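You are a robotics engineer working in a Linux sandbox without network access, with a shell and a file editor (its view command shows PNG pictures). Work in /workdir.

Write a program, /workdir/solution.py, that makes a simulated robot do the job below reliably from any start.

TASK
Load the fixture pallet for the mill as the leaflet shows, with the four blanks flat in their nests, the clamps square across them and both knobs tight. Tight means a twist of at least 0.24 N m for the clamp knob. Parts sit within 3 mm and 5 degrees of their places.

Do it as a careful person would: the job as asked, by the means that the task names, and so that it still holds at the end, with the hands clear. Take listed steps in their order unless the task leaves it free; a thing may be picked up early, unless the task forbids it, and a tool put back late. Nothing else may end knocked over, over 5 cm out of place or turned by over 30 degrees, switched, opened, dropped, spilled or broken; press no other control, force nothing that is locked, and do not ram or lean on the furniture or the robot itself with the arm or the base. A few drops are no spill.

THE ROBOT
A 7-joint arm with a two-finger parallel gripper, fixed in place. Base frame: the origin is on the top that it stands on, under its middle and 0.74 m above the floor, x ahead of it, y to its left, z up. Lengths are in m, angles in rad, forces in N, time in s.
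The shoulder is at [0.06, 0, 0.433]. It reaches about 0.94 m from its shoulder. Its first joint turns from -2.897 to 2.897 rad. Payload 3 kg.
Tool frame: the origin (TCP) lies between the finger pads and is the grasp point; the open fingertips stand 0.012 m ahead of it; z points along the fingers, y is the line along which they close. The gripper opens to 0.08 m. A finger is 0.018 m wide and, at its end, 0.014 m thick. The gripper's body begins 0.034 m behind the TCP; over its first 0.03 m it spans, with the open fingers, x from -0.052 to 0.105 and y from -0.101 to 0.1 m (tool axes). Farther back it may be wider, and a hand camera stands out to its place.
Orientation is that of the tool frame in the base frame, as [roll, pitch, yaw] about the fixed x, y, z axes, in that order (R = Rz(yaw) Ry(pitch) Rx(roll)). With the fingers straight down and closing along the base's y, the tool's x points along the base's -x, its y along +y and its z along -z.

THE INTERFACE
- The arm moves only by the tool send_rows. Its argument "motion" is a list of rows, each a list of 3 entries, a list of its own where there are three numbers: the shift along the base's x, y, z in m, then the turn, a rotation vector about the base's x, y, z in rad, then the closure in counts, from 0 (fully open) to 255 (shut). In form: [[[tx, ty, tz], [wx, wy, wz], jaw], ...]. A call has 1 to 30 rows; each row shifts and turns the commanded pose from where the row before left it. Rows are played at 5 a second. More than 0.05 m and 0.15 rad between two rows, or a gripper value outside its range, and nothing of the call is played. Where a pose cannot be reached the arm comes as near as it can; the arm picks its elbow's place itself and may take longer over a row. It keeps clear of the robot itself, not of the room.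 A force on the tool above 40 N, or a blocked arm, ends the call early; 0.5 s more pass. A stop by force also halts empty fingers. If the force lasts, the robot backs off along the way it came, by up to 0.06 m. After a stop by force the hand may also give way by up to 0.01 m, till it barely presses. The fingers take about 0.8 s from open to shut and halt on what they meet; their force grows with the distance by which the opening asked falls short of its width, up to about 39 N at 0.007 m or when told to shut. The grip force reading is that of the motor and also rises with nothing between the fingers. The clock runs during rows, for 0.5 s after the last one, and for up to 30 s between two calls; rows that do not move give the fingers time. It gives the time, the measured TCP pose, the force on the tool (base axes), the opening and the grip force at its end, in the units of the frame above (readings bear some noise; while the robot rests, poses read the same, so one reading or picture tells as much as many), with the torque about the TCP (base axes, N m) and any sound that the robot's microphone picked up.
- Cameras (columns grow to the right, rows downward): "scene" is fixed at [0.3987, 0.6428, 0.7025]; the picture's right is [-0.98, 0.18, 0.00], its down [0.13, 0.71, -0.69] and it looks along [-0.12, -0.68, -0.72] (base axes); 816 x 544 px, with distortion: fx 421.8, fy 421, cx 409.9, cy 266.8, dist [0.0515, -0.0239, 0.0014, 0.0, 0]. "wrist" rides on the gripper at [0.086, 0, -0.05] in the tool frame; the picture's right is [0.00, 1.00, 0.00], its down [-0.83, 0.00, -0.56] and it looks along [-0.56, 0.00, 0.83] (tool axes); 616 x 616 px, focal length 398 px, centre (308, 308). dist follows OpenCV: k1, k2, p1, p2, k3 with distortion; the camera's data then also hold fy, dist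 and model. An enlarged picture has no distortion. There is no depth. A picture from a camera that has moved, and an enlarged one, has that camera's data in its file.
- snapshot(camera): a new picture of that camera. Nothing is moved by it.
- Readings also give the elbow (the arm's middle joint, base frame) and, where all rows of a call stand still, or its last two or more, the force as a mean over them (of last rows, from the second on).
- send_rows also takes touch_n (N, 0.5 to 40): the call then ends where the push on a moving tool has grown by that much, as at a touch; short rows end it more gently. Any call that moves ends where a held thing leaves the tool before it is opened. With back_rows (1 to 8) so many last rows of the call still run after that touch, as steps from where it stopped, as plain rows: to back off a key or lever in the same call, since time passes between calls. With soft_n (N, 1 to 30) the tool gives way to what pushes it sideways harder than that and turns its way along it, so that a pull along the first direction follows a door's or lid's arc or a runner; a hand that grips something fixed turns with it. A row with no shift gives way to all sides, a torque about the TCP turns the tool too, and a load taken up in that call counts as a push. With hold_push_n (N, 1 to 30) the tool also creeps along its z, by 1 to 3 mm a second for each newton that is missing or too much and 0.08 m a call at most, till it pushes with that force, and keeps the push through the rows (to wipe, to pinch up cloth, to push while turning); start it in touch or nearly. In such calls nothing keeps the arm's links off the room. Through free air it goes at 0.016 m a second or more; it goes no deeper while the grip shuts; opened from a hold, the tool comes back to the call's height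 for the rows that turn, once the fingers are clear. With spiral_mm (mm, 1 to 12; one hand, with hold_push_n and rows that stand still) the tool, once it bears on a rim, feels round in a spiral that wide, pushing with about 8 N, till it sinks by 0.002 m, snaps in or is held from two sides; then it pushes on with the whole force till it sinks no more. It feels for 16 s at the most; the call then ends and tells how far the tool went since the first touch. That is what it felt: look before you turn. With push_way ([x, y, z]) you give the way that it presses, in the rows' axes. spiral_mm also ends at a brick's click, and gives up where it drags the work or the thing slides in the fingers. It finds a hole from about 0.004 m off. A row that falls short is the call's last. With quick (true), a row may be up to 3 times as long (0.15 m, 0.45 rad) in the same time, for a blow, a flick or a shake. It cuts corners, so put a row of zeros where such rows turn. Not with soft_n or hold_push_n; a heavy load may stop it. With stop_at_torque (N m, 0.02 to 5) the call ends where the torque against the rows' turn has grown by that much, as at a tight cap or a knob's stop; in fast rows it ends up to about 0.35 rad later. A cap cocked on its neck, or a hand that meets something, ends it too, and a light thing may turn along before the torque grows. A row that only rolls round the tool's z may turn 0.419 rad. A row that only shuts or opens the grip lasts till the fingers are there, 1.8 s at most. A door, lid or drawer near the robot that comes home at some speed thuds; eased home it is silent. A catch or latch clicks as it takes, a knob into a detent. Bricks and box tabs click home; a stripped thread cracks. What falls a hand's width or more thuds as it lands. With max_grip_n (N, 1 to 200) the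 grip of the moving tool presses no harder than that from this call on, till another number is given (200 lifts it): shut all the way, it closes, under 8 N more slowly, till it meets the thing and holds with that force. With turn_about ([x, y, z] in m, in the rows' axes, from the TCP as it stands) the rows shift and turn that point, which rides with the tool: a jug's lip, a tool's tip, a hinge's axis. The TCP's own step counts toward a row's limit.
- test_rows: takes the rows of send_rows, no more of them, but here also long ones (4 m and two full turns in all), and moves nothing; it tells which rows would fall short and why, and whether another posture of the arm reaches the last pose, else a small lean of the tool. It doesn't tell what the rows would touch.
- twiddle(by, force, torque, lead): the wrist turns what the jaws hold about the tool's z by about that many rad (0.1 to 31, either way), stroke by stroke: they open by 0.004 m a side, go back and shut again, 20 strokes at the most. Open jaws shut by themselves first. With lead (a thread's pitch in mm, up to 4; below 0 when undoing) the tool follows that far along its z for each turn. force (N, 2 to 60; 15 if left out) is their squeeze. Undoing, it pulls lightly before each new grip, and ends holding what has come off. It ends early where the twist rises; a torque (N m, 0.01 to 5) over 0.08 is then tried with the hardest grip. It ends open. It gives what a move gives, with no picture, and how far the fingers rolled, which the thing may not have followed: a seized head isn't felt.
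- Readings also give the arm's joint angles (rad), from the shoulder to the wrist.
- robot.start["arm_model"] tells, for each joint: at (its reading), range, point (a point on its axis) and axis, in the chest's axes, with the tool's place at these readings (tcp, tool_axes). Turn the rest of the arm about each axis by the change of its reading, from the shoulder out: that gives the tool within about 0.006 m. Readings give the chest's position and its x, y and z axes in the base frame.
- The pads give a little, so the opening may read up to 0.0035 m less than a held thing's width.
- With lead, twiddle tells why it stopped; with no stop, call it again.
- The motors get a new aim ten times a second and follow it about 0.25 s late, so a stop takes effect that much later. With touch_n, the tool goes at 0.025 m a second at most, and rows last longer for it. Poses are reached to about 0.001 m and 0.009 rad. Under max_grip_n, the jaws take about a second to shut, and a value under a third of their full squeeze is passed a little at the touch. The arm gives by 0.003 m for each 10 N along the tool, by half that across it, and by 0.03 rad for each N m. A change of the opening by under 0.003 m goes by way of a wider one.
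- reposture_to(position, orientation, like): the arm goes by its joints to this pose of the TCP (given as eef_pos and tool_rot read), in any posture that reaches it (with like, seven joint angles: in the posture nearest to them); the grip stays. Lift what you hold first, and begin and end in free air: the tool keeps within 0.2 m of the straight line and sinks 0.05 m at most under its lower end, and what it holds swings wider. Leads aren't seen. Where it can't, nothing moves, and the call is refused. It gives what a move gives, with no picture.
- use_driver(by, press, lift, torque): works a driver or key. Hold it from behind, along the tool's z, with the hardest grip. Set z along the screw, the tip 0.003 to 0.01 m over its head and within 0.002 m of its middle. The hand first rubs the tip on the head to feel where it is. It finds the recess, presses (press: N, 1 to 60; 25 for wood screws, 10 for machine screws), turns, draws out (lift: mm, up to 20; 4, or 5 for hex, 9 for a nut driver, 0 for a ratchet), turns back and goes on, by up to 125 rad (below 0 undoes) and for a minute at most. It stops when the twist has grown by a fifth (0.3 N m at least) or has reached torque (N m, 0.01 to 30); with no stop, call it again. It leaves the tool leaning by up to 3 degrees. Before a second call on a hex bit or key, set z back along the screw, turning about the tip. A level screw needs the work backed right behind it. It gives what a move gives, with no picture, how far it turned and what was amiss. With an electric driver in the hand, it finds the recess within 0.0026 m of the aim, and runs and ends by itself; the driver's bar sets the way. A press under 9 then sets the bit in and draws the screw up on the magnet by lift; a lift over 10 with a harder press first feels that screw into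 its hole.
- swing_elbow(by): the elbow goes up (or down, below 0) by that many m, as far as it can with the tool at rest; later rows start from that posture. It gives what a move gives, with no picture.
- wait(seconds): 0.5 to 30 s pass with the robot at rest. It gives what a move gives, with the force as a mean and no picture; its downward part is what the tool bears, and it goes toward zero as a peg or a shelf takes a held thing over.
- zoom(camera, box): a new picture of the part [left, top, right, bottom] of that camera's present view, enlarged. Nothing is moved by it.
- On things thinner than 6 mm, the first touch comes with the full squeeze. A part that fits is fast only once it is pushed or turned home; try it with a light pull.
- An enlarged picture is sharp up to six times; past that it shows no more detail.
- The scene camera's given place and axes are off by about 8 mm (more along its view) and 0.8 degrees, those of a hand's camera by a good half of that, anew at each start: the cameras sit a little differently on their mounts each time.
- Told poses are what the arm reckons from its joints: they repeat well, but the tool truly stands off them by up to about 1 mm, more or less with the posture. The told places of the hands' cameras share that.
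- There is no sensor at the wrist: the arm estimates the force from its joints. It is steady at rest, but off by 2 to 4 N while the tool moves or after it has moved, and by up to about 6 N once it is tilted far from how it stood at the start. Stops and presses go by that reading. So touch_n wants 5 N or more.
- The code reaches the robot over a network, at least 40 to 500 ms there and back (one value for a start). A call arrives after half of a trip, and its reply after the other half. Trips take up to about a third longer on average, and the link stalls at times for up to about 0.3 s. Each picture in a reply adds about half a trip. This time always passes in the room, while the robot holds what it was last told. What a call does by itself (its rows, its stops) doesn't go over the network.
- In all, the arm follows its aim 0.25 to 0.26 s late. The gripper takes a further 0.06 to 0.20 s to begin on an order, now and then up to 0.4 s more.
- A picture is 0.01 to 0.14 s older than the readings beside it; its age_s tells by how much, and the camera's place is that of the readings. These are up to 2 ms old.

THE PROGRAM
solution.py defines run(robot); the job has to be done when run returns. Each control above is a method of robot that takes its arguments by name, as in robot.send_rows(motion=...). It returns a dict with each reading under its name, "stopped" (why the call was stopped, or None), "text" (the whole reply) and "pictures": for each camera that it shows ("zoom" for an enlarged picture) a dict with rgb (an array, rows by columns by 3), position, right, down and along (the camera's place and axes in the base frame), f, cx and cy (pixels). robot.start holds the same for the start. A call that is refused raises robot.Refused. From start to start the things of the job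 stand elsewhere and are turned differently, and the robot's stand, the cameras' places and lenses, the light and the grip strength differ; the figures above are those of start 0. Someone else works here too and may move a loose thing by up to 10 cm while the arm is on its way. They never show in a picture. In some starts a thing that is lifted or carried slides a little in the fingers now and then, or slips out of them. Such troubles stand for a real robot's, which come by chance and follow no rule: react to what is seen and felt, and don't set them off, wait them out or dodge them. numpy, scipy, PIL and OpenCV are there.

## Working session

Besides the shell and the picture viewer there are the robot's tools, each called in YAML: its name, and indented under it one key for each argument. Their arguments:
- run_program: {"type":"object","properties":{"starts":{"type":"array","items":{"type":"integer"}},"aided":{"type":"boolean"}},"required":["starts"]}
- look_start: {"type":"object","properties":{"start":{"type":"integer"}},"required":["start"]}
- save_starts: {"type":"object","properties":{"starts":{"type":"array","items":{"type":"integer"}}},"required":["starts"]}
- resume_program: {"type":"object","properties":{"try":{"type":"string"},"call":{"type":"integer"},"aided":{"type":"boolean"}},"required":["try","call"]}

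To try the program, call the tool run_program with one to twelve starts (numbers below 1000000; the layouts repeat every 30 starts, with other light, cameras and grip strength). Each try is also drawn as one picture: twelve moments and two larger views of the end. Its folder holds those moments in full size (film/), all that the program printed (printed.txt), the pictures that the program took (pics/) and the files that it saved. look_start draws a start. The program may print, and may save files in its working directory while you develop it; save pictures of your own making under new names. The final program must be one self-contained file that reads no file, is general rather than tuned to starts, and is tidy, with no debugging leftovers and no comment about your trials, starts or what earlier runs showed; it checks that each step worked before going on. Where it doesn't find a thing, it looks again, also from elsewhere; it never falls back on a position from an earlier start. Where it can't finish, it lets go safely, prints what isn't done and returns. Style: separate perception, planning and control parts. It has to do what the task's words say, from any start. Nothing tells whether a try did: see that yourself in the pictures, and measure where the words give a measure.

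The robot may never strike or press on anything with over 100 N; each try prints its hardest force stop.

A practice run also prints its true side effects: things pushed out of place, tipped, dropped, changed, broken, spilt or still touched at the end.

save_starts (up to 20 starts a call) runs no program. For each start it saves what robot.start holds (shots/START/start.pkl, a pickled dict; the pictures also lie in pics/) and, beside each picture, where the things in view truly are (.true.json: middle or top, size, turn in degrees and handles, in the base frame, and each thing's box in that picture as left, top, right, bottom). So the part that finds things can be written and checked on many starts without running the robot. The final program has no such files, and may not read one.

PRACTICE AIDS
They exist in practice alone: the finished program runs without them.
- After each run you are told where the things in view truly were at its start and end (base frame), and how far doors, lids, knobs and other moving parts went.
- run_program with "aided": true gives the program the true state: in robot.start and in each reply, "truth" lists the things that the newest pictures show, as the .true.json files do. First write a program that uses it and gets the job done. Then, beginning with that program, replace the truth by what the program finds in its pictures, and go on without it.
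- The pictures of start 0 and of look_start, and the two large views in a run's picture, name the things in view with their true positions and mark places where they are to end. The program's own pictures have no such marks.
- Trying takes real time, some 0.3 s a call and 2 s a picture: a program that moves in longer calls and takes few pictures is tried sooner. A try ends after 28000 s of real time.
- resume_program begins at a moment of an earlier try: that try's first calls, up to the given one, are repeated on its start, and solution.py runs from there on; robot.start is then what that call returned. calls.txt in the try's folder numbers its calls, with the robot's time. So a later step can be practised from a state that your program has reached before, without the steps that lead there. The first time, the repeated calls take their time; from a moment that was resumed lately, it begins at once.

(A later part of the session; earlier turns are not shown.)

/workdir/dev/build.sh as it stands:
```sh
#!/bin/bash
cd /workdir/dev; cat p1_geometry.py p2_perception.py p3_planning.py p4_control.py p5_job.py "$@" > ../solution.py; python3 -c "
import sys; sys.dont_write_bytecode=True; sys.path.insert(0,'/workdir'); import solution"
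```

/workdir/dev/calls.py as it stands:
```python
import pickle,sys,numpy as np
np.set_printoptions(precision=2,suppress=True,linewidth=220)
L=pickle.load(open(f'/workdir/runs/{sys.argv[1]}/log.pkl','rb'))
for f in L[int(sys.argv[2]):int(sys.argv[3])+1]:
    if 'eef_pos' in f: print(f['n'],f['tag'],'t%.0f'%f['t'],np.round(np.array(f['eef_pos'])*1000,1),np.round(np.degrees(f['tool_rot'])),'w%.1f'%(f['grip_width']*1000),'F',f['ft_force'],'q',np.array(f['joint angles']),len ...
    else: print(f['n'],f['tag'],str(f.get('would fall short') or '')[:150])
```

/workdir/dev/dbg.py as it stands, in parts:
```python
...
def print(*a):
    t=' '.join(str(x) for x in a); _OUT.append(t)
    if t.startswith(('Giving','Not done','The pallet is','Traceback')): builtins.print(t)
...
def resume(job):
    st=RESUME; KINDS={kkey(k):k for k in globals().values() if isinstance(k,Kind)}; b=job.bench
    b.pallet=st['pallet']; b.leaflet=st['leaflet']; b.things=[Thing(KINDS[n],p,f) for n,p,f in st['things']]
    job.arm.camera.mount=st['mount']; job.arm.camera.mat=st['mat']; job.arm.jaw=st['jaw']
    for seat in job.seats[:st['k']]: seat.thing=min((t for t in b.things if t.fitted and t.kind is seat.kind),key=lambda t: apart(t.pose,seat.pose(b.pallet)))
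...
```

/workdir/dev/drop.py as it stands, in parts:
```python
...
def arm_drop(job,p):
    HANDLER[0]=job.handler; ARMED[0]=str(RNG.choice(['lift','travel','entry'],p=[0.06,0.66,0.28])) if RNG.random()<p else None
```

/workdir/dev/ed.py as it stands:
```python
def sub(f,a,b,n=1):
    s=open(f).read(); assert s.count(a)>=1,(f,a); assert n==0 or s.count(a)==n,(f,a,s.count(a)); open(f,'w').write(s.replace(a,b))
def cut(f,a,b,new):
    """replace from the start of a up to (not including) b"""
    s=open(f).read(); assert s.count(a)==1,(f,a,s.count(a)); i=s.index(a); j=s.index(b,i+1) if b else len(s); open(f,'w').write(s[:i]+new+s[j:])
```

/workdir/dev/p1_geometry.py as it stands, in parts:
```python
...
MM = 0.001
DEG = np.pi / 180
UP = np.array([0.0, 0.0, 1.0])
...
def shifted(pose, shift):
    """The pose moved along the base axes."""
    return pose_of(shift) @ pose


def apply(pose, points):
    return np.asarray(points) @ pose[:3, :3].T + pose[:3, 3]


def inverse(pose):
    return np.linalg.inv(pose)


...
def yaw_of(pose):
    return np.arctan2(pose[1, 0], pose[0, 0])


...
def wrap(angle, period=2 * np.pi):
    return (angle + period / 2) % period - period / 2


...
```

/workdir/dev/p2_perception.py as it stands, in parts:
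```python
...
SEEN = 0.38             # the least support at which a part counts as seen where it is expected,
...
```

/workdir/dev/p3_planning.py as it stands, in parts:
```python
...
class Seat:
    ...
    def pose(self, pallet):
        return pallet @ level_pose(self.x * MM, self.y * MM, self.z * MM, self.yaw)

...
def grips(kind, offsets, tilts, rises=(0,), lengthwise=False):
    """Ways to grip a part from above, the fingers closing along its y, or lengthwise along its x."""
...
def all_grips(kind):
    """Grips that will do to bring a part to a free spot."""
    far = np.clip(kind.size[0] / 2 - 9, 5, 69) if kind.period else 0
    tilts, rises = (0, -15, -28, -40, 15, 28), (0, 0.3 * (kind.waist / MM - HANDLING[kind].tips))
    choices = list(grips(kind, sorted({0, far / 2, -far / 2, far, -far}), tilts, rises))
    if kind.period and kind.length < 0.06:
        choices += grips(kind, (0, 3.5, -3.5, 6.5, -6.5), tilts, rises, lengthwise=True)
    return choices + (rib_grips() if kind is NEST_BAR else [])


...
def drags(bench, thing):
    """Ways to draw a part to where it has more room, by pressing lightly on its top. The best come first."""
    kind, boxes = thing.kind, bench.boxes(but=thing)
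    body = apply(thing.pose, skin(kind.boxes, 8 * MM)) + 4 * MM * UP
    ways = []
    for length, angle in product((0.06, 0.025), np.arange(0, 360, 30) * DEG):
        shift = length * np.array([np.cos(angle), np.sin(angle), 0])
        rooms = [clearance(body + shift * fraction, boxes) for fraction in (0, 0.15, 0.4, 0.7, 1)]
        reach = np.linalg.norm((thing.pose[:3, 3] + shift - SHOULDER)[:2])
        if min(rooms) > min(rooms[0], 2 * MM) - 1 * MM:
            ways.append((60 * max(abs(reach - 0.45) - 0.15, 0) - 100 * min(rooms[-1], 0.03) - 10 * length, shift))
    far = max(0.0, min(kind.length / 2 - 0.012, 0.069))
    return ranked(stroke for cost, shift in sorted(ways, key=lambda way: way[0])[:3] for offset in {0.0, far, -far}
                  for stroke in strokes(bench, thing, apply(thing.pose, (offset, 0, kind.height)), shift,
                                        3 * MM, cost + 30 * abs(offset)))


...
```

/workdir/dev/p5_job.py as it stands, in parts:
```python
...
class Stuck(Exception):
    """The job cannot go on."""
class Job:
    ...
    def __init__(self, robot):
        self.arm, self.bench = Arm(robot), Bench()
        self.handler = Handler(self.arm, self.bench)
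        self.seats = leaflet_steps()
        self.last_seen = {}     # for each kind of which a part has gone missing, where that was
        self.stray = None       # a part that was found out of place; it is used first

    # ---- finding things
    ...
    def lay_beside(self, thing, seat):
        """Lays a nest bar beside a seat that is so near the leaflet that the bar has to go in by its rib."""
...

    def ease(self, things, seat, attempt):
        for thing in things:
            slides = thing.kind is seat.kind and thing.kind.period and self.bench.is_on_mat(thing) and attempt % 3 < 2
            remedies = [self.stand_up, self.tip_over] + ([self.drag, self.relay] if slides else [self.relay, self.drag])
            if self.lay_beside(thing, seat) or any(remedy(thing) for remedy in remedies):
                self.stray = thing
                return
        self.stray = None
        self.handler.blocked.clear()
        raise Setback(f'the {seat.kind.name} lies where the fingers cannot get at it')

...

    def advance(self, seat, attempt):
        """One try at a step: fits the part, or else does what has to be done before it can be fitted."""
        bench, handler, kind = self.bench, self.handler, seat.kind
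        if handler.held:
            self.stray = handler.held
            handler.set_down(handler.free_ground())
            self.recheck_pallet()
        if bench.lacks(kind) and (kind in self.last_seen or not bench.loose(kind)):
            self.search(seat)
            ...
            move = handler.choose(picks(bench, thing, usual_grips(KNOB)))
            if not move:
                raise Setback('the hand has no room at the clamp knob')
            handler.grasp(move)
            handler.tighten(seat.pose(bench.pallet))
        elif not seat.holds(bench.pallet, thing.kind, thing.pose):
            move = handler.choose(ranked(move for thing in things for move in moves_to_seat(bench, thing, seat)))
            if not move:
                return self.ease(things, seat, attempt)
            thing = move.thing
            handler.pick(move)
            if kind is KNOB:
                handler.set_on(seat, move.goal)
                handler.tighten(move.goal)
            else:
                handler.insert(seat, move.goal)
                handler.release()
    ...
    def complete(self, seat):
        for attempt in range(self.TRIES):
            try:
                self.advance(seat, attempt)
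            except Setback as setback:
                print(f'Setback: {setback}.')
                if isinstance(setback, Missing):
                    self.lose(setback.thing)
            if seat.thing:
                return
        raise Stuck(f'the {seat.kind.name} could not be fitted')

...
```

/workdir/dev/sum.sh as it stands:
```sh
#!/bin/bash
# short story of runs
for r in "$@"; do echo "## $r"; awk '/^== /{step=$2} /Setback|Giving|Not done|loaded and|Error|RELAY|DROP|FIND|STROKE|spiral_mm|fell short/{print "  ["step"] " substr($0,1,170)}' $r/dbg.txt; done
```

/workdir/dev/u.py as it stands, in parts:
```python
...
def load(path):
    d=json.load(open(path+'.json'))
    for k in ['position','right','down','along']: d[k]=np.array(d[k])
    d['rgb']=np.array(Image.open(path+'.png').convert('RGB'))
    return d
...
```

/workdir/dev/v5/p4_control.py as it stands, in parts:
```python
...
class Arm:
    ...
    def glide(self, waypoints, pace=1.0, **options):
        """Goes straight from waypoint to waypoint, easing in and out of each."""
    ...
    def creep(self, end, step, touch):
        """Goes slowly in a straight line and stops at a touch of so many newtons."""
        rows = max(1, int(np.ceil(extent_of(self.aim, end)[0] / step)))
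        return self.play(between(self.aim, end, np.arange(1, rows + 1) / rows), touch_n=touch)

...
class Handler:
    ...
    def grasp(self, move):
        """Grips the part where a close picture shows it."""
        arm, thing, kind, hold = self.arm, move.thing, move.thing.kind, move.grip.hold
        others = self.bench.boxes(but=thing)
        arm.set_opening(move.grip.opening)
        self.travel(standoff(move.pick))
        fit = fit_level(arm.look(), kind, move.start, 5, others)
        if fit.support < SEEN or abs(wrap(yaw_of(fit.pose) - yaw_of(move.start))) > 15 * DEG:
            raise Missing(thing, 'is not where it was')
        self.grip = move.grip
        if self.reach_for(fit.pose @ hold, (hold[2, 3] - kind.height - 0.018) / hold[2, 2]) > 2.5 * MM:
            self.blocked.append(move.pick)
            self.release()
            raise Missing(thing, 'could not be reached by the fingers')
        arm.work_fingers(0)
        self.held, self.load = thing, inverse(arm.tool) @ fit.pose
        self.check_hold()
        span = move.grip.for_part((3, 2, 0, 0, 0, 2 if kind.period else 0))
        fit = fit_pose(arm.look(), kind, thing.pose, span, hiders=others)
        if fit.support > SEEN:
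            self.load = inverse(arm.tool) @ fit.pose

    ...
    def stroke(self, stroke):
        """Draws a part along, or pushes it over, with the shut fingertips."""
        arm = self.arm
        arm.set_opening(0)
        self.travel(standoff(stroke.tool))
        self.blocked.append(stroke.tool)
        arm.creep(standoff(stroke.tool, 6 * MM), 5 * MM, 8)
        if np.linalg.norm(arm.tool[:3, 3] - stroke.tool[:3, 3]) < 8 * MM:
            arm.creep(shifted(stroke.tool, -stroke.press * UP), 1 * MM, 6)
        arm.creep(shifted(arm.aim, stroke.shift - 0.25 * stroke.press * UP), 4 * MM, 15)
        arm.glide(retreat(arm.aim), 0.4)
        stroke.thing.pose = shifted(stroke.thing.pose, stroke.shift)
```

```bash
cd /workdir/dev; python3 calls.py 020_start15 4 12; python3 - <<'E'
import pickle,numpy as np
np.set_printoptions(precision=2,suppress=True,linewidth=220)
L=pickle.load(open('/workdir/runs/020_start15/log.pkl','rb'))
for f in L[7:11]:
    if 'motion' in f['kw']: print(f['n'],{k:v for k,v in f['kw'].items() if k!='motion'},np.sum([r[0] for r in f['kw']['motion']],axis=0)*1000,len(f['kw']['motion']))
E
```

```text
4 test_rows 
5 send_rows t507 [249.3  22.   73.7] [-180.  -43.  180.] w0.0 F [2.1, 1.0, 0.3] q [ 0.25  0.49 -0.12  2.75  0.23  0.68 -0.11] 11 
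6 send_rows t510 [209.4  21.9  35.9] [ 180.  -43. -180.] w0.0 F [1.7, 2.2, 0.2] q [ 0.21  0.64 -0.04  2.78  0.29  0.49 -0.15] 8 
7 send_rows t512 [209.1  21.8  29.1] [ 180.  -43. -180.] w0.0 F [1.9, 1.6, 1.5] q [ 0.21  0.66 -0.04  2.77  0.3   0.48 -0.16] 12 stopped in row 11: the force on the tool changed by as much as was ask
8 send_rows t514 [209.   21.7  29.1] [ 180.  -43. -180.] w0.0 F [2.0, 1.5, 1.5] q [ 0.21  0.66 -0.04  2.77  0.3   0.48 -0.16] 3 
9 send_rows t517 [269.5  22.1  29.1] [ 180.  -43. -180.] w0.0 F [0.8, 0.2, 5.4] q [ 0.23  0.67 -0.09  2.62  0.24  0.63 -0.13] 13 
10 snapshot 
11 send_rows t520 [310.   22.4  72.1] [ 180.  -43. -180.] w0.0 F [2.8, 1.5, -0.2] q [ 0.24  0.54 -0.14  2.57  0.19  0.8  -0.09] 8 
12 test_rows 
7 {'touch_n': 6} [ -0.2   -0.07 -11.11] 12
8 {} [ 0.   0.  -0.7] 3
9 {} [60.  0.  0.] 13
```

```bash
cd /workdir/dev; python3 - <<'E'
from ed import *
sub('p4_control.py',"""        arm.creep(shifted(arm.aim, stroke.shift - 0.25 * stroke.press * UP), 4 * MM, 15)
""","""        arm.glide([shifted(arm.aim, -0.4 * stroke.press * UP)])
        arm.creep(shifted(arm.aim, stroke.shift), 4 * MM, 18)
""")
sub('p4_control.py',"""        if fit.support < SEEN or abs(wrap(yaw_of(fit.pose) - yaw_of(move.start))) > 15 * DEG:
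""","""        if fit.samples < 35:    # it is all but hidden from here
            fit.pose = move.start
        elif fit.support < SEEN or abs(wrap(yaw_of(fit.pose) - yaw_of(move.start))) > 15 * DEG:
""")
sub('p3_planning.py',"""        choices += grips(kind, (0, 3.5, -3.5, 6.5, -6.5), tilts, rises, lengthwise=True)
""","""        choices += [grip for grip in grips(kind, (0, 3.5, -3.5, 6.5, -6.5), tilts, rises, lengthwise=True)
                    if abs(apply(inverse(grip.hold), kind.height / 2 * UP)[0]) < 7 * MM]
""")
E
cat >> dbg.py <<'E'
STOP=[None]
_c2=Job.complete
def _complete2(s,seat):
    if STOP[0] is not None and s.seats.index(seat)>STOP[0]: raise Stuck('practice stop')
    return _c2(s,seat)
Job.complete=_complete2
E
cat > resume.sh <<'E'
#!/bin/bash
# resume.sh run step [last step] [extra.py]: builds a solution that continues that run at that step
cd /workdir/dev; python3 - "$1" "$2" "${3:-99}" <<'P'
import pickle,sys
st=pickle.load(open(f'/workdir/runs/{sys.argv[1]}/states.pkl','rb'))[int(sys.argv[2])]
open('/tmp/resume.py','w').write(f'\nRESUME=pickle.loads({pickle.dumps(st)!r})\nSTOP[0]={sys.argv[3]}\n'); print('call',st['call'])
P
./build.sh dbg.py /tmp/resume.py $4
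E
./resume.sh 018_start15 12 12
```

```text
call 286
```

resume_program:
  try: "018_start15"
  call: 286

```text
start 15: the program ran to its end; ended at 608 s after 67 calls; force stops 0; side effects: none; picture: runs/024_start15/film.png
truly, at the start (base frame, m): nest bar middle [0.424, -0.015, 0.009], turned -47.0 degrees; nest bar middle [0.351, -0.027, 0.009], turned 136.0 degrees; bar blank middle [0.725, 0.463, 0.018], turned -151.0 degrees; bar blank middle [0.757, 0.408, 0.018], turned -151.0 degrees; bar blank middle [0.788, 0.352, 0.018], turned -151.0 degrees; bar blank middle [0.819, 0.296, 0.018], turned -151.0 degrees; dowel pin middle [0.562, 0.337, 0.019], turned -149.0 degrees; dowel pin middle [0.528, 0.316, 0.019], turned -149.0 degrees; dowel pin middle [0.494, 0.296, 0.019], turned -149.0 degrees; dowel pin middle [0.459, 0.275, 0.019], turned -149.0 degrees; setting post middle [0.396, 0.228, 0.019], turned -165.0 degrees; bridge clamp middle [0.191, -0.001, 0.007], turned -127.0 degrees; thrust collar middle [0.393, 0.164, 0.005], turned -129.0 degrees; bridge clamp middle [0.22, -0.059, 0.007], turned -128.0 degrees; thrust collar middle [0.354, 0.137, 0.005], turned -143.0 degrees; clamp knob middle [0.289, -0.074, 0.011], turned -142.0 degrees
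truly, at the end (base frame, m): nest bar middle [0.521, 0.186, 0.029], turned 45.0 degrees; nest bar middle [0.624, 0.083, 0.029], turned -135.0 degrees; bar blank middle [0.6, 0.163, 0.038], turned 135.0 degrees; bar blank middle [0.503, 0.066, 0.038], turned 135.0 degrees; bar blank middle [0.544, 0.106, 0.038], turned 135.0 degrees; bar blank middle [0.641, 0.204, 0.038], turned 135.0 degrees; dowel pin middle [0.613, 0.278, 0.02], turned -149.0 degrees; dowel pin middle [0.429, 0.094, 0.02], turned -165.0 degrees; dowel pin middle [0.716, 0.175, 0.02], turned -165.0 degrees; dowel pin middle [0.532, -0.009, 0.02], turned 150.0 degrees; setting post middle [0.573, 0.135, 0.031], turned -162.0 degrees; bridge clamp middle [0.524, 0.086, 0.051], turned -135.0 degrees; thrust collar middle [0.393, 0.164, 0.005], turned -129.0 degrees; bridge clamp middle [0.622, 0.183, 0.051], turned -135.0 degrees; thrust collar middle [0.354, 0.137, 0.005], turned -143.0 degrees; clamp knob middle [0.289, -0.074, 0.011], turned -142.0 degrees
Giving up: practice stop.
Not done: 2 x thrust collar, 2 x clamp knob.
```

```bash
cd /workdir; dev/sum.sh runs/024*; dev/resume.sh 018_start11 5 6
```

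```text
## runs/024_start15
  [12]   STROKE bridge clamp (190.0 -0.7 0.7; 53.2 lean 0.0) tool [208.41  21.94  29.61] [-0.67 -0.1  -0.73] shift [60.  0.  0.] press 0.003 cost 5.6
  [12]   FIND 0 v3 at (250,-1) r160 4s: clamp(242,5,8 l0)0.90 clamp(269,28,8 l0)0.19 clamp(213,-15,8 l0)0.17
  [12]   STROKE bridge clamp (242.4 5.3 0.7; 36.9 lean 0.0) tool [239.27   5.16  29.37] [-0.42 -0.01 -0.91] shift [60.  0.  0.] press 0.003 cost 1.0
  [12]   FIND 1 v3 at (302,5) r160 3s: clamp(282,6,8 l0)0.91 clamp(310,28,8 l0)0.23 clamp(380,152,8 l0)0.05
  [12] Giving up: practice stop.
  [12] Not done: 2 x thrust collar, 2 x clamp knob.
call 138
```

resume_program:
  try: "018_start11"
  call: 138

```text
start 11: the program ran to its end; ended at 472 s after 95 calls; force stops 2, the hardest at 40 N; side effects: none; picture: runs/025_start11/film.png
truly, at the start (base frame, m): nest bar middle [0.426, -0.014, 0.009], turned -44.0 degrees; nest bar middle [0.373, -0.05, 0.009], turned 133.0 degrees; bar blank middle [0.686, 0.442, 0.018], turned -140.0 degrees; bar blank middle [0.727, 0.393, 0.018], turned -140.0 degrees; bar blank middle [0.768, 0.344, 0.018], turned -140.0 degrees; bar blank middle [0.809, 0.295, 0.018], turned -140.0 degrees; dowel pin middle [0.567, 0.351, 0.019], turned -138.0 degrees; dowel pin middle [0.538, 0.324, 0.019], turned -138.0 degrees; dowel pin middle [0.508, 0.297, 0.019], turned -138.0 degrees; dowel pin middle [0.479, 0.27, 0.019], turned -138.0 degrees; setting post middle [0.429, 0.225, 0.019], turned -142.0 degrees; bridge clamp middle [0.242, 0.088, 0.007], turned -141.0 degrees; thrust collar middle [0.379, 0.243, 0.005], turned -168.0 degrees; bridge clamp middle [0.278, -0.073, 0.007], turned -115.0 degrees; thrust collar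 middle [0.333, 0.172, 0.005], turned -167.0 degrees; clamp knob middle [0.317, -0.132, 0.011], turned -119.0 degrees
truly, at the end (base frame, m): nest bar middle [0.624, 0.083, 0.029], turned -135.0 degrees; nest bar middle [0.521, 0.185, 0.029], turned 45.0 degrees; bar blank middle [0.686, 0.442, 0.018], turned -140.0 degrees; bar blank middle [0.727, 0.393, 0.018], turned -140.0 degrees; bar blank middle [0.768, 0.344, 0.018], turned -140.0 degrees; bar blank middle [0.809, 0.295, 0.018], turned -140.0 degrees; dowel pin middle [0.613, 0.277, 0.02], turned -150.0 degrees; dowel pin middle [0.532, -0.009, 0.02], turned 166.0 degrees; dowel pin middle [0.716, 0.175, 0.02], turned -150.0 degrees; setting post middle [0.573, 0.134, 0.031], turned -156.0 degrees; bridge clamp middle [0.242, 0.088, 0.007], turned -141.0 degrees; thrust collar middle [0.379, 0.243, 0.005], turned -168.0 degrees; bridge clamp middle [0.278, -0.073, 0.007], turned -115.0 degrees; thrust collar middle [0.331, 0.175, 0.005], turned -168.0 degrees; clamp knob middle [0.317, -0.132, 0.011], turned -119.0 degrees; clamp knob middle [0.369, -0.181, 0.011], turned -116.0 degrees
Giving up: practice stop.
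Not done: 4 x blank, 2 x bridge clamp, 2 x thrust collar, 2 x clamp knob.
```

```bash
cd /workdir; dev/sum.sh runs/025*; dev/resume.sh 018_start16 10 10
```

```text
## runs/025_start11
  [5]   STROKE nest bar (420.3 47.9 0.5; -52.4 lean 0.0) tool [420.25  47.94  30.46] [ 0.  0. -1.] shift [ -0. -60.   0.] press 0.003 cost -3.3
  [5]   FIND 0 v3 at (420,-12) r160 34s: bar(420,47,9 l0)0.87 bar#0(497,160,45 l0)0.23 bar(477,143,41 l0)0.22
  [5]   STROKE nest bar (420.1 47.2 0.5; -52.5 lean 0.0) tool [420.09  47.21  30.46] [ 0.  0. -1.] shift [ -0. -60.   0.] press 0.003 cost -3.2
  [5]   FIND 1 v3 at (420,-13) r160 34s: bar(421,46,9 l0)0.88 bar#0(492,158,45 l0)0.23 bar#1(482,137,33 l8)0.00
  [5]   pick (420.6 46.1 0.5; -52.6 lean 0.0) hold [-69.   0.  15.] nest bar turn -70 tilt 0 open 31 cost 4.4 RELAY
  [6] Giving up: practice stop.
  [6] Not done: 4 x blank, 2 x bridge clamp, 2 x thrust collar, 2 x clamp knob.
call 221
```

resume_program:
  try: "018_start16"
  call: 221

```text
start 16: the program ran to its end; ended at 454 s after 47 calls; force stops 0; side effects: none; picture: runs/026_start16/film.png
truly, at the start (base frame, m): nest bar middle [0.437, -0.015, 0.009], turned -50.0 degrees; nest bar middle [0.334, 0.002, 0.009], turned 137.0 degrees; bar blank middle [0.74, 0.443, 0.018], turned -146.0 degrees; bar blank middle [0.776, 0.39, 0.018], turned -146.0 degrees; bar blank middle [0.812, 0.338, 0.018], turned -146.0 degrees; bar blank middle [0.848, 0.285, 0.018], turned -146.0 degrees; dowel pin middle [0.578, 0.364, 0.019], turned -125.0 degrees; dowel pin middle [0.555, 0.331, 0.019], turned -125.0 degrees; dowel pin middle [0.532, 0.298, 0.019], turned -125.0 degrees; dowel pin middle [0.509, 0.265, 0.019], turned -125.0 degrees; setting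 post middle [0.43, 0.237, 0.019], turned -114.0 degrees; bridge clamp middle [0.197, -0.049, 0.007], turned -128.0 degrees; thrust collar middle [0.385, 0.216, 0.005], turned -107.0 degrees; bridge clamp middle [0.283, -0.066, 0.007], turned -134.0 degrees; thrust collar middle [0.386, 0.137, 0.005], turned -144.0 degrees; clamp knob middle [0.343, -0.111, 0.011], turned -150.0 degrees
truly, at the end (base frame, m): nest bar middle [0.521, 0.185, 0.029], turned 45.0 degrees; nest bar middle [0.624, 0.083, 0.029], turned -135.0 degrees; bar blank middle [0.503, 0.065, 0.038], turned 135.0 degrees; bar blank middle [0.545, 0.106, 0.038], turned 135.0 degrees; bar blank middle [0.601, 0.162, 0.038], turned 135.0 degrees; bar blank middle [0.642, 0.204, 0.038], turned 135.0 degrees; dowel pin middle [0.613, 0.277, 0.02], turned -135.0 degrees; dowel pin middle [0.716, 0.175, 0.02], turned -152.0 degrees; dowel pin middle [0.532, -0.009, 0.02], turned 177.0 degrees; dowel pin middle [0.43, 0.094, 0.02], turned -138.0 degrees; setting post middle [0.573, 0.134, 0.031], turned -129.0 degrees; bridge clamp middle [0.197, -0.049, 0.007], turned -128.0 degrees; thrust collar middle [0.385, 0.216, 0.005], turned -107.0 degrees; bridge clamp middle [0.283, -0.066, 0.007], turned -134.0 degrees; thrust collar middle [0.386, 0.137, 0.005], turned -144.0 degrees; clamp knob middle [0.343, -0.111, 0.011], turned -150.0 degrees
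Giving up: practice stop.
Not done: 2 x bridge clamp, 2 x thrust collar, 2 x clamp knob.
```

```bash
cd /workdir; dev/sum.sh runs/026*
```

```text
## runs/026_start16
  [10] Setback: the blank is not in the fingers.
  [10]   FIND 0 v3 at (749,240) r160 16s: blank(805,214,18 l9)0.84 blank(653,237,26 l0)0.37 blank(654,156,26 l0)0.22
  [10] Giving up: practice stop.
  [10] Not done: 2 x bridge clamp, 2 x thrust collar, 2 x clamp knob.
```

```bash
cd /workdir; grep -v "^stock\|test:" runs/025_start11/dbg.txt | cut -c1-210 | head -32; python3 dev/calls.py 025_start11 3 7 | cut -c1-150; grep -n "40\|force" runs/025_start11/calls.txt | grep -i "above\|stop" | head; grep -v "^stock\|test:" runs/026_start16/dbg.txt | cut -c1-190 | head -22
```

```text
== 5 nest bar 0 -72.5 call 0 cpu 1
  STROKE nest bar (420.3 47.9 0.5; -52.4 lean 0.0) tool [420.25  47.94  30.46] [ 0.  0. -1.] shift [ -0. -60.   0.] press 0.003 cost -3.3
      [5] t268 send_rows {'touch_n': 6} [419.9  47.9  30.4] F [1.1, -0.9, 1.7] M [0.15, 0.13, -0.05] w0.0 ['stopped in row 10: touch']
      [7] t270 send_rows {'touch_n': 18} [419.9  44.8  30.2] F [1.1, -1.7, 1.5] M [0.21, 0.09, 0.0] w5.3 ['stopped in row 3: the force on the tool passed its limit at 40 N (the readings are from after the stop)
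  FIND 0 v3 at (420,-12) r160 34s: bar(420,47,9 l0)0.87 bar#0(497,160,45 l0)0.23 bar(477,143,41 l0)0.22
  STROKE nest bar (420.1 47.2 0.5; -52.5 lean 0.0) tool [420.09  47.21  30.46] [ 0.  0. -1.] shift [ -0. -60.   0.] press 0.003 cost -3.2
      [24] t327 send_rows {'touch_n': 6} [420.2  47.1  30.5] F [-0.3, 0.6, 1.9] M [0.11, -0.03, 0.07] w0.0 ['stopped in row 10: touch']
      [26] t330 send_rows {'touch_n': 18} [420.5  42.5  30.3] F [0.9, 0.3, 1.9] M [-0.02, 0.0, 0.11] w0.0 ['stopped in row 3: the force on the tool passed its limit at 40 N (the readings are from after the stop
  FIND 1 v3 at (420,-13) r160 34s: bar(421,46,9 l0)0.88 bar#0(492,158,45 l0)0.23 bar#1(482,137,33 l8)0.00
  pick (420.6 46.1 0.5; -52.6 lean 0.0) hold [-69.   0.  15.] nest bar turn -70 tilt 0 open 31 cost 4.4 RELAY
    fit #7 nest bar d [ 0.18  0.14 -0.  ] [-0.    0.   -0.02] s0.78 n455
    fit #7 nest bar d [-0.19 -0.62 -0.  ] [ 0.   -0.    0.04] s0.55 n455
    fit #8 nest bar d [ 0.31 -0.14  0.  ] [-0.    0.    0.01] s0.79 n227
    held w25.1 load [-69.34   0.44  15.27] q [ 0.3   0.63  0.    2.74  0.   -0.23  1.23]
      [54] t402 send_rows {'touch_n': 7} [ 482.1 -186.1   15.8] F [-0.6, 1.0, 0.8] M [0.29, 0.07, 0.08] w25.1 ['stopped in row 16: touch']
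    set down (516.9 -246.0 0.5; -60.0 lean 0.0)
  pick (516.9 -246.0 0.5; -60.0 lean 0.0) hold [ 0.  0. 15.] nest bar turn 148 tilt 0 open 31 cost 1.5 put turn 37
    fit #9 nest bar d [ 0.19 -0.21 -0.  ] [-0.   -0.   -0.22] s0.90 n320
    fit #9 nest bar d [-0.21 -0.08 -0.  ] [-0.    0.   -0.24] s0.49 n320
    fit #10 nest bar d [ 0.19 -0.14  0.  ] [ 0.   -0.    0.08] s0.74 n157
    held w25.1 load [ 0.24  0.21 15.54] q [-1.16  0.9   0.54  2.1  -1.12  0.46 -1.83]
    fit #11 nest bar d [-0.35  0.03 -0.1 ] [ 0.07 -0.04  0.04] s0.77 n157
    fit #11 pallet d [-0.14  0.   -0.  ] [-0.  0.  0.] s0.88 n109
      [72] t437 send_rows {'touch_n': 10} [624.3  82.6  36. ] F [0.3, -0.3, -1.9] M [0.06, -0.02, -0.01] w25.1 ['stopped in row 19: touch']
    left -0.1 [ 0.15 -0.22 -0.1 ]
    fit #12 nest bar d [ 0.17  0.34 -0.  ] [ 0.   -0.    0.04] s0.93 n289
== 6 setting post 0 0 call 75 cpu 80
  pick (428.8 224.7 0.5; 30.0 lean 0.0) hold [ 0.  0. 30.] setting post turn -1 tilt 0 open 34 cost 0.1 put turn 0
    fit #13 setting post d [ 0.08  0.64 -0.  ] [-0. -0.  0.] s0.82 n117
    fit #14 setting post d [ 0.    0.45 -0.  ] [ 0. -0. -0.] s0.69 n72
    held w23.6 load [ 0.7   0.23 29.94] q [ 0.08  0.67  0.27  2.39 -1.09  0.19  0.86]
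    fit #15 setting post d [ 0.2  -0.09 -0.12] [-0.07 -0.02 -0.  ] s0.94 n72
3 send_rows t262 [419.9  47.2  90.2] [ 180.   -0. -127.] w0.0 F [-0.8, 0.0, 0.4] q [ 0.05  0.44 -0.03  2.72 -0.45 -0.02 -0.44] 12 
4 send_rows t265 [420.3  47.9  37.1] [ 180.   -0. -127.] w0.0 F [0.1, -0.3, 1.6] q [ 0.15  0.65 -0.11  2.64 -0.44 -0.15 -0.42] 11 
5 send_rows t268 [419.9  47.9  30.4] [ 180.   -0. -127.] w0.0 F [1.1, -0.9, 1.7] q [ 0.16  0.67 -0.12  2.63 -0.43 -0.17 -0.42] 10 stopped in row 10: t
6 send_rows t269 [419.9  47.9  30.4] [ 180.   -0. -127.] w0.0 F [0.6, -1.0, 4.3] q [ 0.16  0.68 -0.12  2.63 -0.43 -0.17 -0.42] 3 
7 send_rows t270 [419.9  44.8  30.2] [ 180.   -0. -127.] w5.3 F [1.1, -1.7, 1.5] q [ 0.15  0.67 -0.12  2.63 -0.44 -0.17 -0.43] 15 stopped in row 3: th
== 10 blank 98.0 0 call 0 cpu 1
  pick (847.6 284.4 11.6; 33.9 lean 0.0) hold [-44.     0.    16.02] blank turn 15 tilt 16 open 44 cost 6.6 put turn -68
    fit #0 blank d [ 0.81  0.01 -0.  ] [0.   0.   0.12] s0.93 n170
    fit #1 blank d [-0.21  0.24 -0.  ] [0.   0.   0.29] s0.59 n107
    held w37.5 load [-37.76   0.58  27.81] q [ 0.24  1.2   0.11  1.19 -0.04  0.48 -0.3 ]
      [13] t391 send_rows {} [705.6 244.5 117.7] F [-0.5, -0.5, 0.5] M [-0.13, 0.08, -0.02] w0.0 ['stopped in row 16: the held thing left the tool; the commanded pose is now the measured one
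Setback: the blank is not in the fingers.
  FIND 0 v3 at (749,240) r160 16s: blank(805,214,18 l9)0.84 blank(653,237,26 l0)0.37 blank(654,156,26 l0)0.22
  pick (804.6 214.7 11.9; -8.8 lean 8.8) hold [-36.     0.    14.88] blank turn -27 tilt 5 open 44 cost 4.7 put turn -67
    fit #5 blank d [ 0.63  0.83 -0.  ] [ 0.    0.   -0.13] s0.86 n170
    fit #6 blank d [-1.62  0.62 -0.  ] [ 0.   -0.   -0.22] s0.57 n160
    held w37.8 load [-32.48   0.95  19.04] q [ 0.34  1.18 -0.09  1.17  0.24  0.79  0.31]
    fit #7 blank d [ 1.71 -0.57 -1.06] [ 0.27 -0.38  0.  ] s0.77 n154
    fit #7 pallet d [-0.27 -0.2   0.  ] [ 0. -0.  0.] s0.83 n113
      [43] t448 send_rows {'touch_n': 10} [616.6 228.5  48.4] F [-0.7, -0.4, 1.5] M [-0.05, 0.26, 0.14] w37.8 ['stopped in row 12: touch']
    left 0.0 [ 0.38  0.22 -0.08]
    fit #8 blank d [-0.14  0.04 -0.  ] [-0.   -0.    0.04] s0.98 n146
Giving up: practice stop.
Not done: 2 x bridge clamp, 2 x thrust collar, 2 x clamp knob.
END cpu 19
```

```bash
cd /workdir/dev; python3 - <<'E'
from ed import *
sub('p3_planning.py',"""            ways.append((60 * max(abs(reach - 0.45) - 0.15, 0) - 100 * min(rooms[-1], 0.03) - 10 * length, shift))
""","""            tipping = (np.abs(shift @ thing.pose[:3, :2]) / length * 2 * kind.height / (kind.length, kind.width)).max()
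            ways.append((60 * max(abs(reach - 0.45) - 0.15, 0) + 20 * max(tipping - 0.9, 0)
                         - 100 * min(rooms[-1], 0.03) - 10 * length, shift))
""")
cut('p5_job.py',"    def ease(self","        self.stray = None\n        self.handler.blocked",'''    def ease(self, things, seat):
        for thing in things:
            if self.lay_beside(thing, seat) or any(
                    remedy(thing) for remedy in (self.stand_up, self.tip_over, self.relay, self.drag)):
                self.stray = thing
                return
''')
sub('p5_job.py',"self.ease(things, seat, attempt)","self.ease(things, seat)")
sub('p5_job.py',"def advance(self, seat, attempt):","def advance(self, seat):")
sub('p5_job.py',"""        for attempt in range(self.TRIES):
            try:
                self.advance(seat, attempt)""","""        for _ in range(self.TRIES):
            try:
                self.advance(seat)""")
E
cat >> drop.py <<'E'
P_DROP={'dowel pin':0.5,'nest bar':0.5,'setting post':0.7,'blank':0.4,'bridge clamp':0.7,'thrust collar':0.7,'clamp knob':0.8}
_adv=Job.advance; SEEN_SEATS=set()
def advance(self,seat):
    k=self.seats.index(seat)
    if k not in SEEN_SEATS: SEEN_SEATS.add(k); arm_drop(self,P_DROP[seat.kind.name])
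    return _adv(self,seat)
Job.advance=advance
E
cat > sum.sh <<'E'
#!/bin/bash
# short story of runs
for r in "$@"; do echo "## $r"; awk '/^== /{step=$2} /Setback|Giving|Not done|loaded and|Error|RELAY|DROP|FIND|STROKE|spiral_mm|fell short|limit at 40/{s=$0; gsub(/^ +/,"",s); gsub(/dowel |setting |bridge |thrust |clamp k|nest /,"",s); sub(/ hold \[[^]]*\]/,"",s); sub(/ tool \[[^]]*\] \[[^]]*\]/,"",s); sub(/ cost [-0-9.]*/,"",s); if (s ~ /^FIND/) {n=split(s,a," "); s=a[1]" "a[2]" "a[5]" "a[6]" "a[8]" "a[9]" "a[10]" "a[11]} if (s ~ /^\[/) sub(/F \[.*\] w/,"w",s); print "["step"] " substr(s,1,130)}' $r/dbg.txt | uniq -c | sed 's/^ *1 //'; done
E
./build.sh dbg.py drop.py
```

```text
(no output)
```

run_program:
  starts: [7,8]

```text
start 7: the program ran to its end; ended at 2282 s after 1046 calls; force stops 0; side effects: none; picture: runs/027_start7/film.png
truly, at the start (base frame, m): nest bar middle [0.436, -0.027, 0.009], turned -47.0 degrees; nest bar middle [0.368, -0.041, 0.009], turned 139.0 degrees; bar blank middle [0.654, 0.475, 0.018], turned -144.0 degrees; bar blank middle [0.691, 0.423, 0.018], turned -144.0 degrees; bar blank middle [0.729, 0.371, 0.018], turned -144.0 degrees; bar blank middle [0.766, 0.32, 0.018], turned -144.0 degrees; dowel pin middle [0.561, 0.324, 0.019], turned -144.0 degrees; dowel pin middle [0.528, 0.3, 0.019], turned -144.0 degrees; dowel pin middle [0.496, 0.276, 0.019], turned -144.0 degrees; dowel pin middle [0.464, 0.253, 0.019], turned -144.0 degrees; setting post middle [0.434, 0.218, 0.019], turned -130.0 degrees; bridge clamp middle [0.245, 0.098, 0.007], turned -148.0 degrees; thrust collar middle [0.388, 0.183, 0.005], turned -142.0 degrees; bridge clamp middle [0.244, -0.078, 0.007], turned -147.0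 degrees; thrust collar middle [0.387, 0.254, 0.005], turned -115.0 degrees; clamp knob middle [0.426, -0.203, 0.011], turned -109.0 degrees
truly, at the end (base frame, m): nest bar middle [0.521, 0.186, 0.029], turned 45.0 degrees; nest bar middle [0.625, 0.083, 0.029], turned -135.0 degrees; bar blank middle [0.545, 0.107, 0.038], turned 135.0 degrees; bar blank middle [0.503, 0.065, 0.038], turned 135.0 degrees; bar blank middle [0.601, 0.163, 0.038], turned 135.0 degrees; bar blank middle [0.641, 0.204, 0.038], turned 135.0 degrees; dowel pin middle [0.613, 0.278, 0.02], turned -149.0 degrees; setting post middle [0.573, 0.135, 0.031], turned -145.0 degrees; bridge clamp middle [0.622, 0.183, 0.051], turned 45.0 degrees; thrust collar middle [0.509, 0.101, 0.046], turned -135.0 degrees; bridge clamp middle [0.525, 0.086, 0.051], turned -133.0 degrees; thrust collar middle [0.622, 0.184, 0.063], turned -129.0 degrees; clamp knob middle [0.426, -0.203, 0.011], turned -109.0 degrees; clamp knob middle [0.309, -0.128, 0.011], turned -148.0 degrees; dowel stand middle [0.513, 0.288, 0.007], turned -143.0 degrees
Giving up: no loose thrust collar was found.
Not done: 1 x thrust collar, 2 x clamp knob.

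start 8: the program ran to its end; ended at 2705 s after 1233 calls; force stops 0; side effects: none; picture: runs/027_start8/film.png
truly, at the start (base frame, m): nest bar middle [0.38, 0.031, 0.009], turned -49.0 degrees; nest bar middle [0.428, -0.092, 0.009], turned 135.0 degrees; bar blank middle [0.659, 0.478, 0.018], turned -131.0 degrees; bar blank middle [0.707, 0.436, 0.018], turned -131.0 degrees; bar blank middle [0.756, 0.395, 0.018], turned -131.0 degrees; bar blank middle [0.804, 0.353, 0.018], turned -131.0 degrees; dowel pin middle [0.476, 0.341, 0.019], turned -129.0 degrees; dowel pin middle [0.451, 0.31, 0.019], turned -129.0 degrees; dowel pin middle [0.426, 0.279, 0.019], turned -129.0 degrees; dowel pin middle [0.401, 0.248, 0.019], turned -129.0 degrees; setting post middle [0.44, 0.215, 0.019], turned -161.0 degrees; bridge clamp middle [0.269, 0.028, 0.007], turned -130.0 degrees; thrust collar middle [0.38, 0.202, 0.005], turned -133.0 degrees; bridge clamp middle [0.283, -0.062, 0.007], turned -124.0 degrees; thrust collar middle [0.407, 0.164, 0.005], turned -152.0 degrees; clamp knob middle [0.354, -0.099, 0.011], turned -144.0 degrees
truly, at the end (base frame, m): nest bar middle [0.521, 0.186, 0.029], turned 45.0 degrees; nest bar middle [0.625, 0.083, 0.029], turned -135.0 degrees; bar blank middle [0.504, 0.065, 0.038], turned 135.0 degrees; bar blank middle [0.545, 0.106, 0.038], turned 135.0 degrees; bar blank middle [0.601, 0.162, 0.038], turned 135.0 degrees; bar blank middle [0.642, 0.204, 0.038], turned 135.0 degrees; dowel pin middle [0.613, 0.277, 0.02], turned -139.0 degrees; setting post middle [0.573, 0.134, 0.031], turned -176.0 degrees; bridge clamp middle [0.523, 0.085, 0.051], turned -136.0 degrees; thrust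 collar middle [0.524, 0.086, 0.063], turned -165.0 degrees; bridge clamp middle [0.621, 0.182, 0.051], turned -135.0 degrees; thrust collar middle [0.622, 0.183, 0.063], turned -122.0 degrees; clamp knob middle [0.622, 0.183, 0.079], turned -67.0 degrees; clamp knob middle [0.573, 0.068, 0.061], turned -129.0 degrees; dowel stand middle [0.439, 0.295, 0.007], turned -129.0 degrees
Giving up: no loose clamp knob was found.
Not done: 1 x clamp knob.
```

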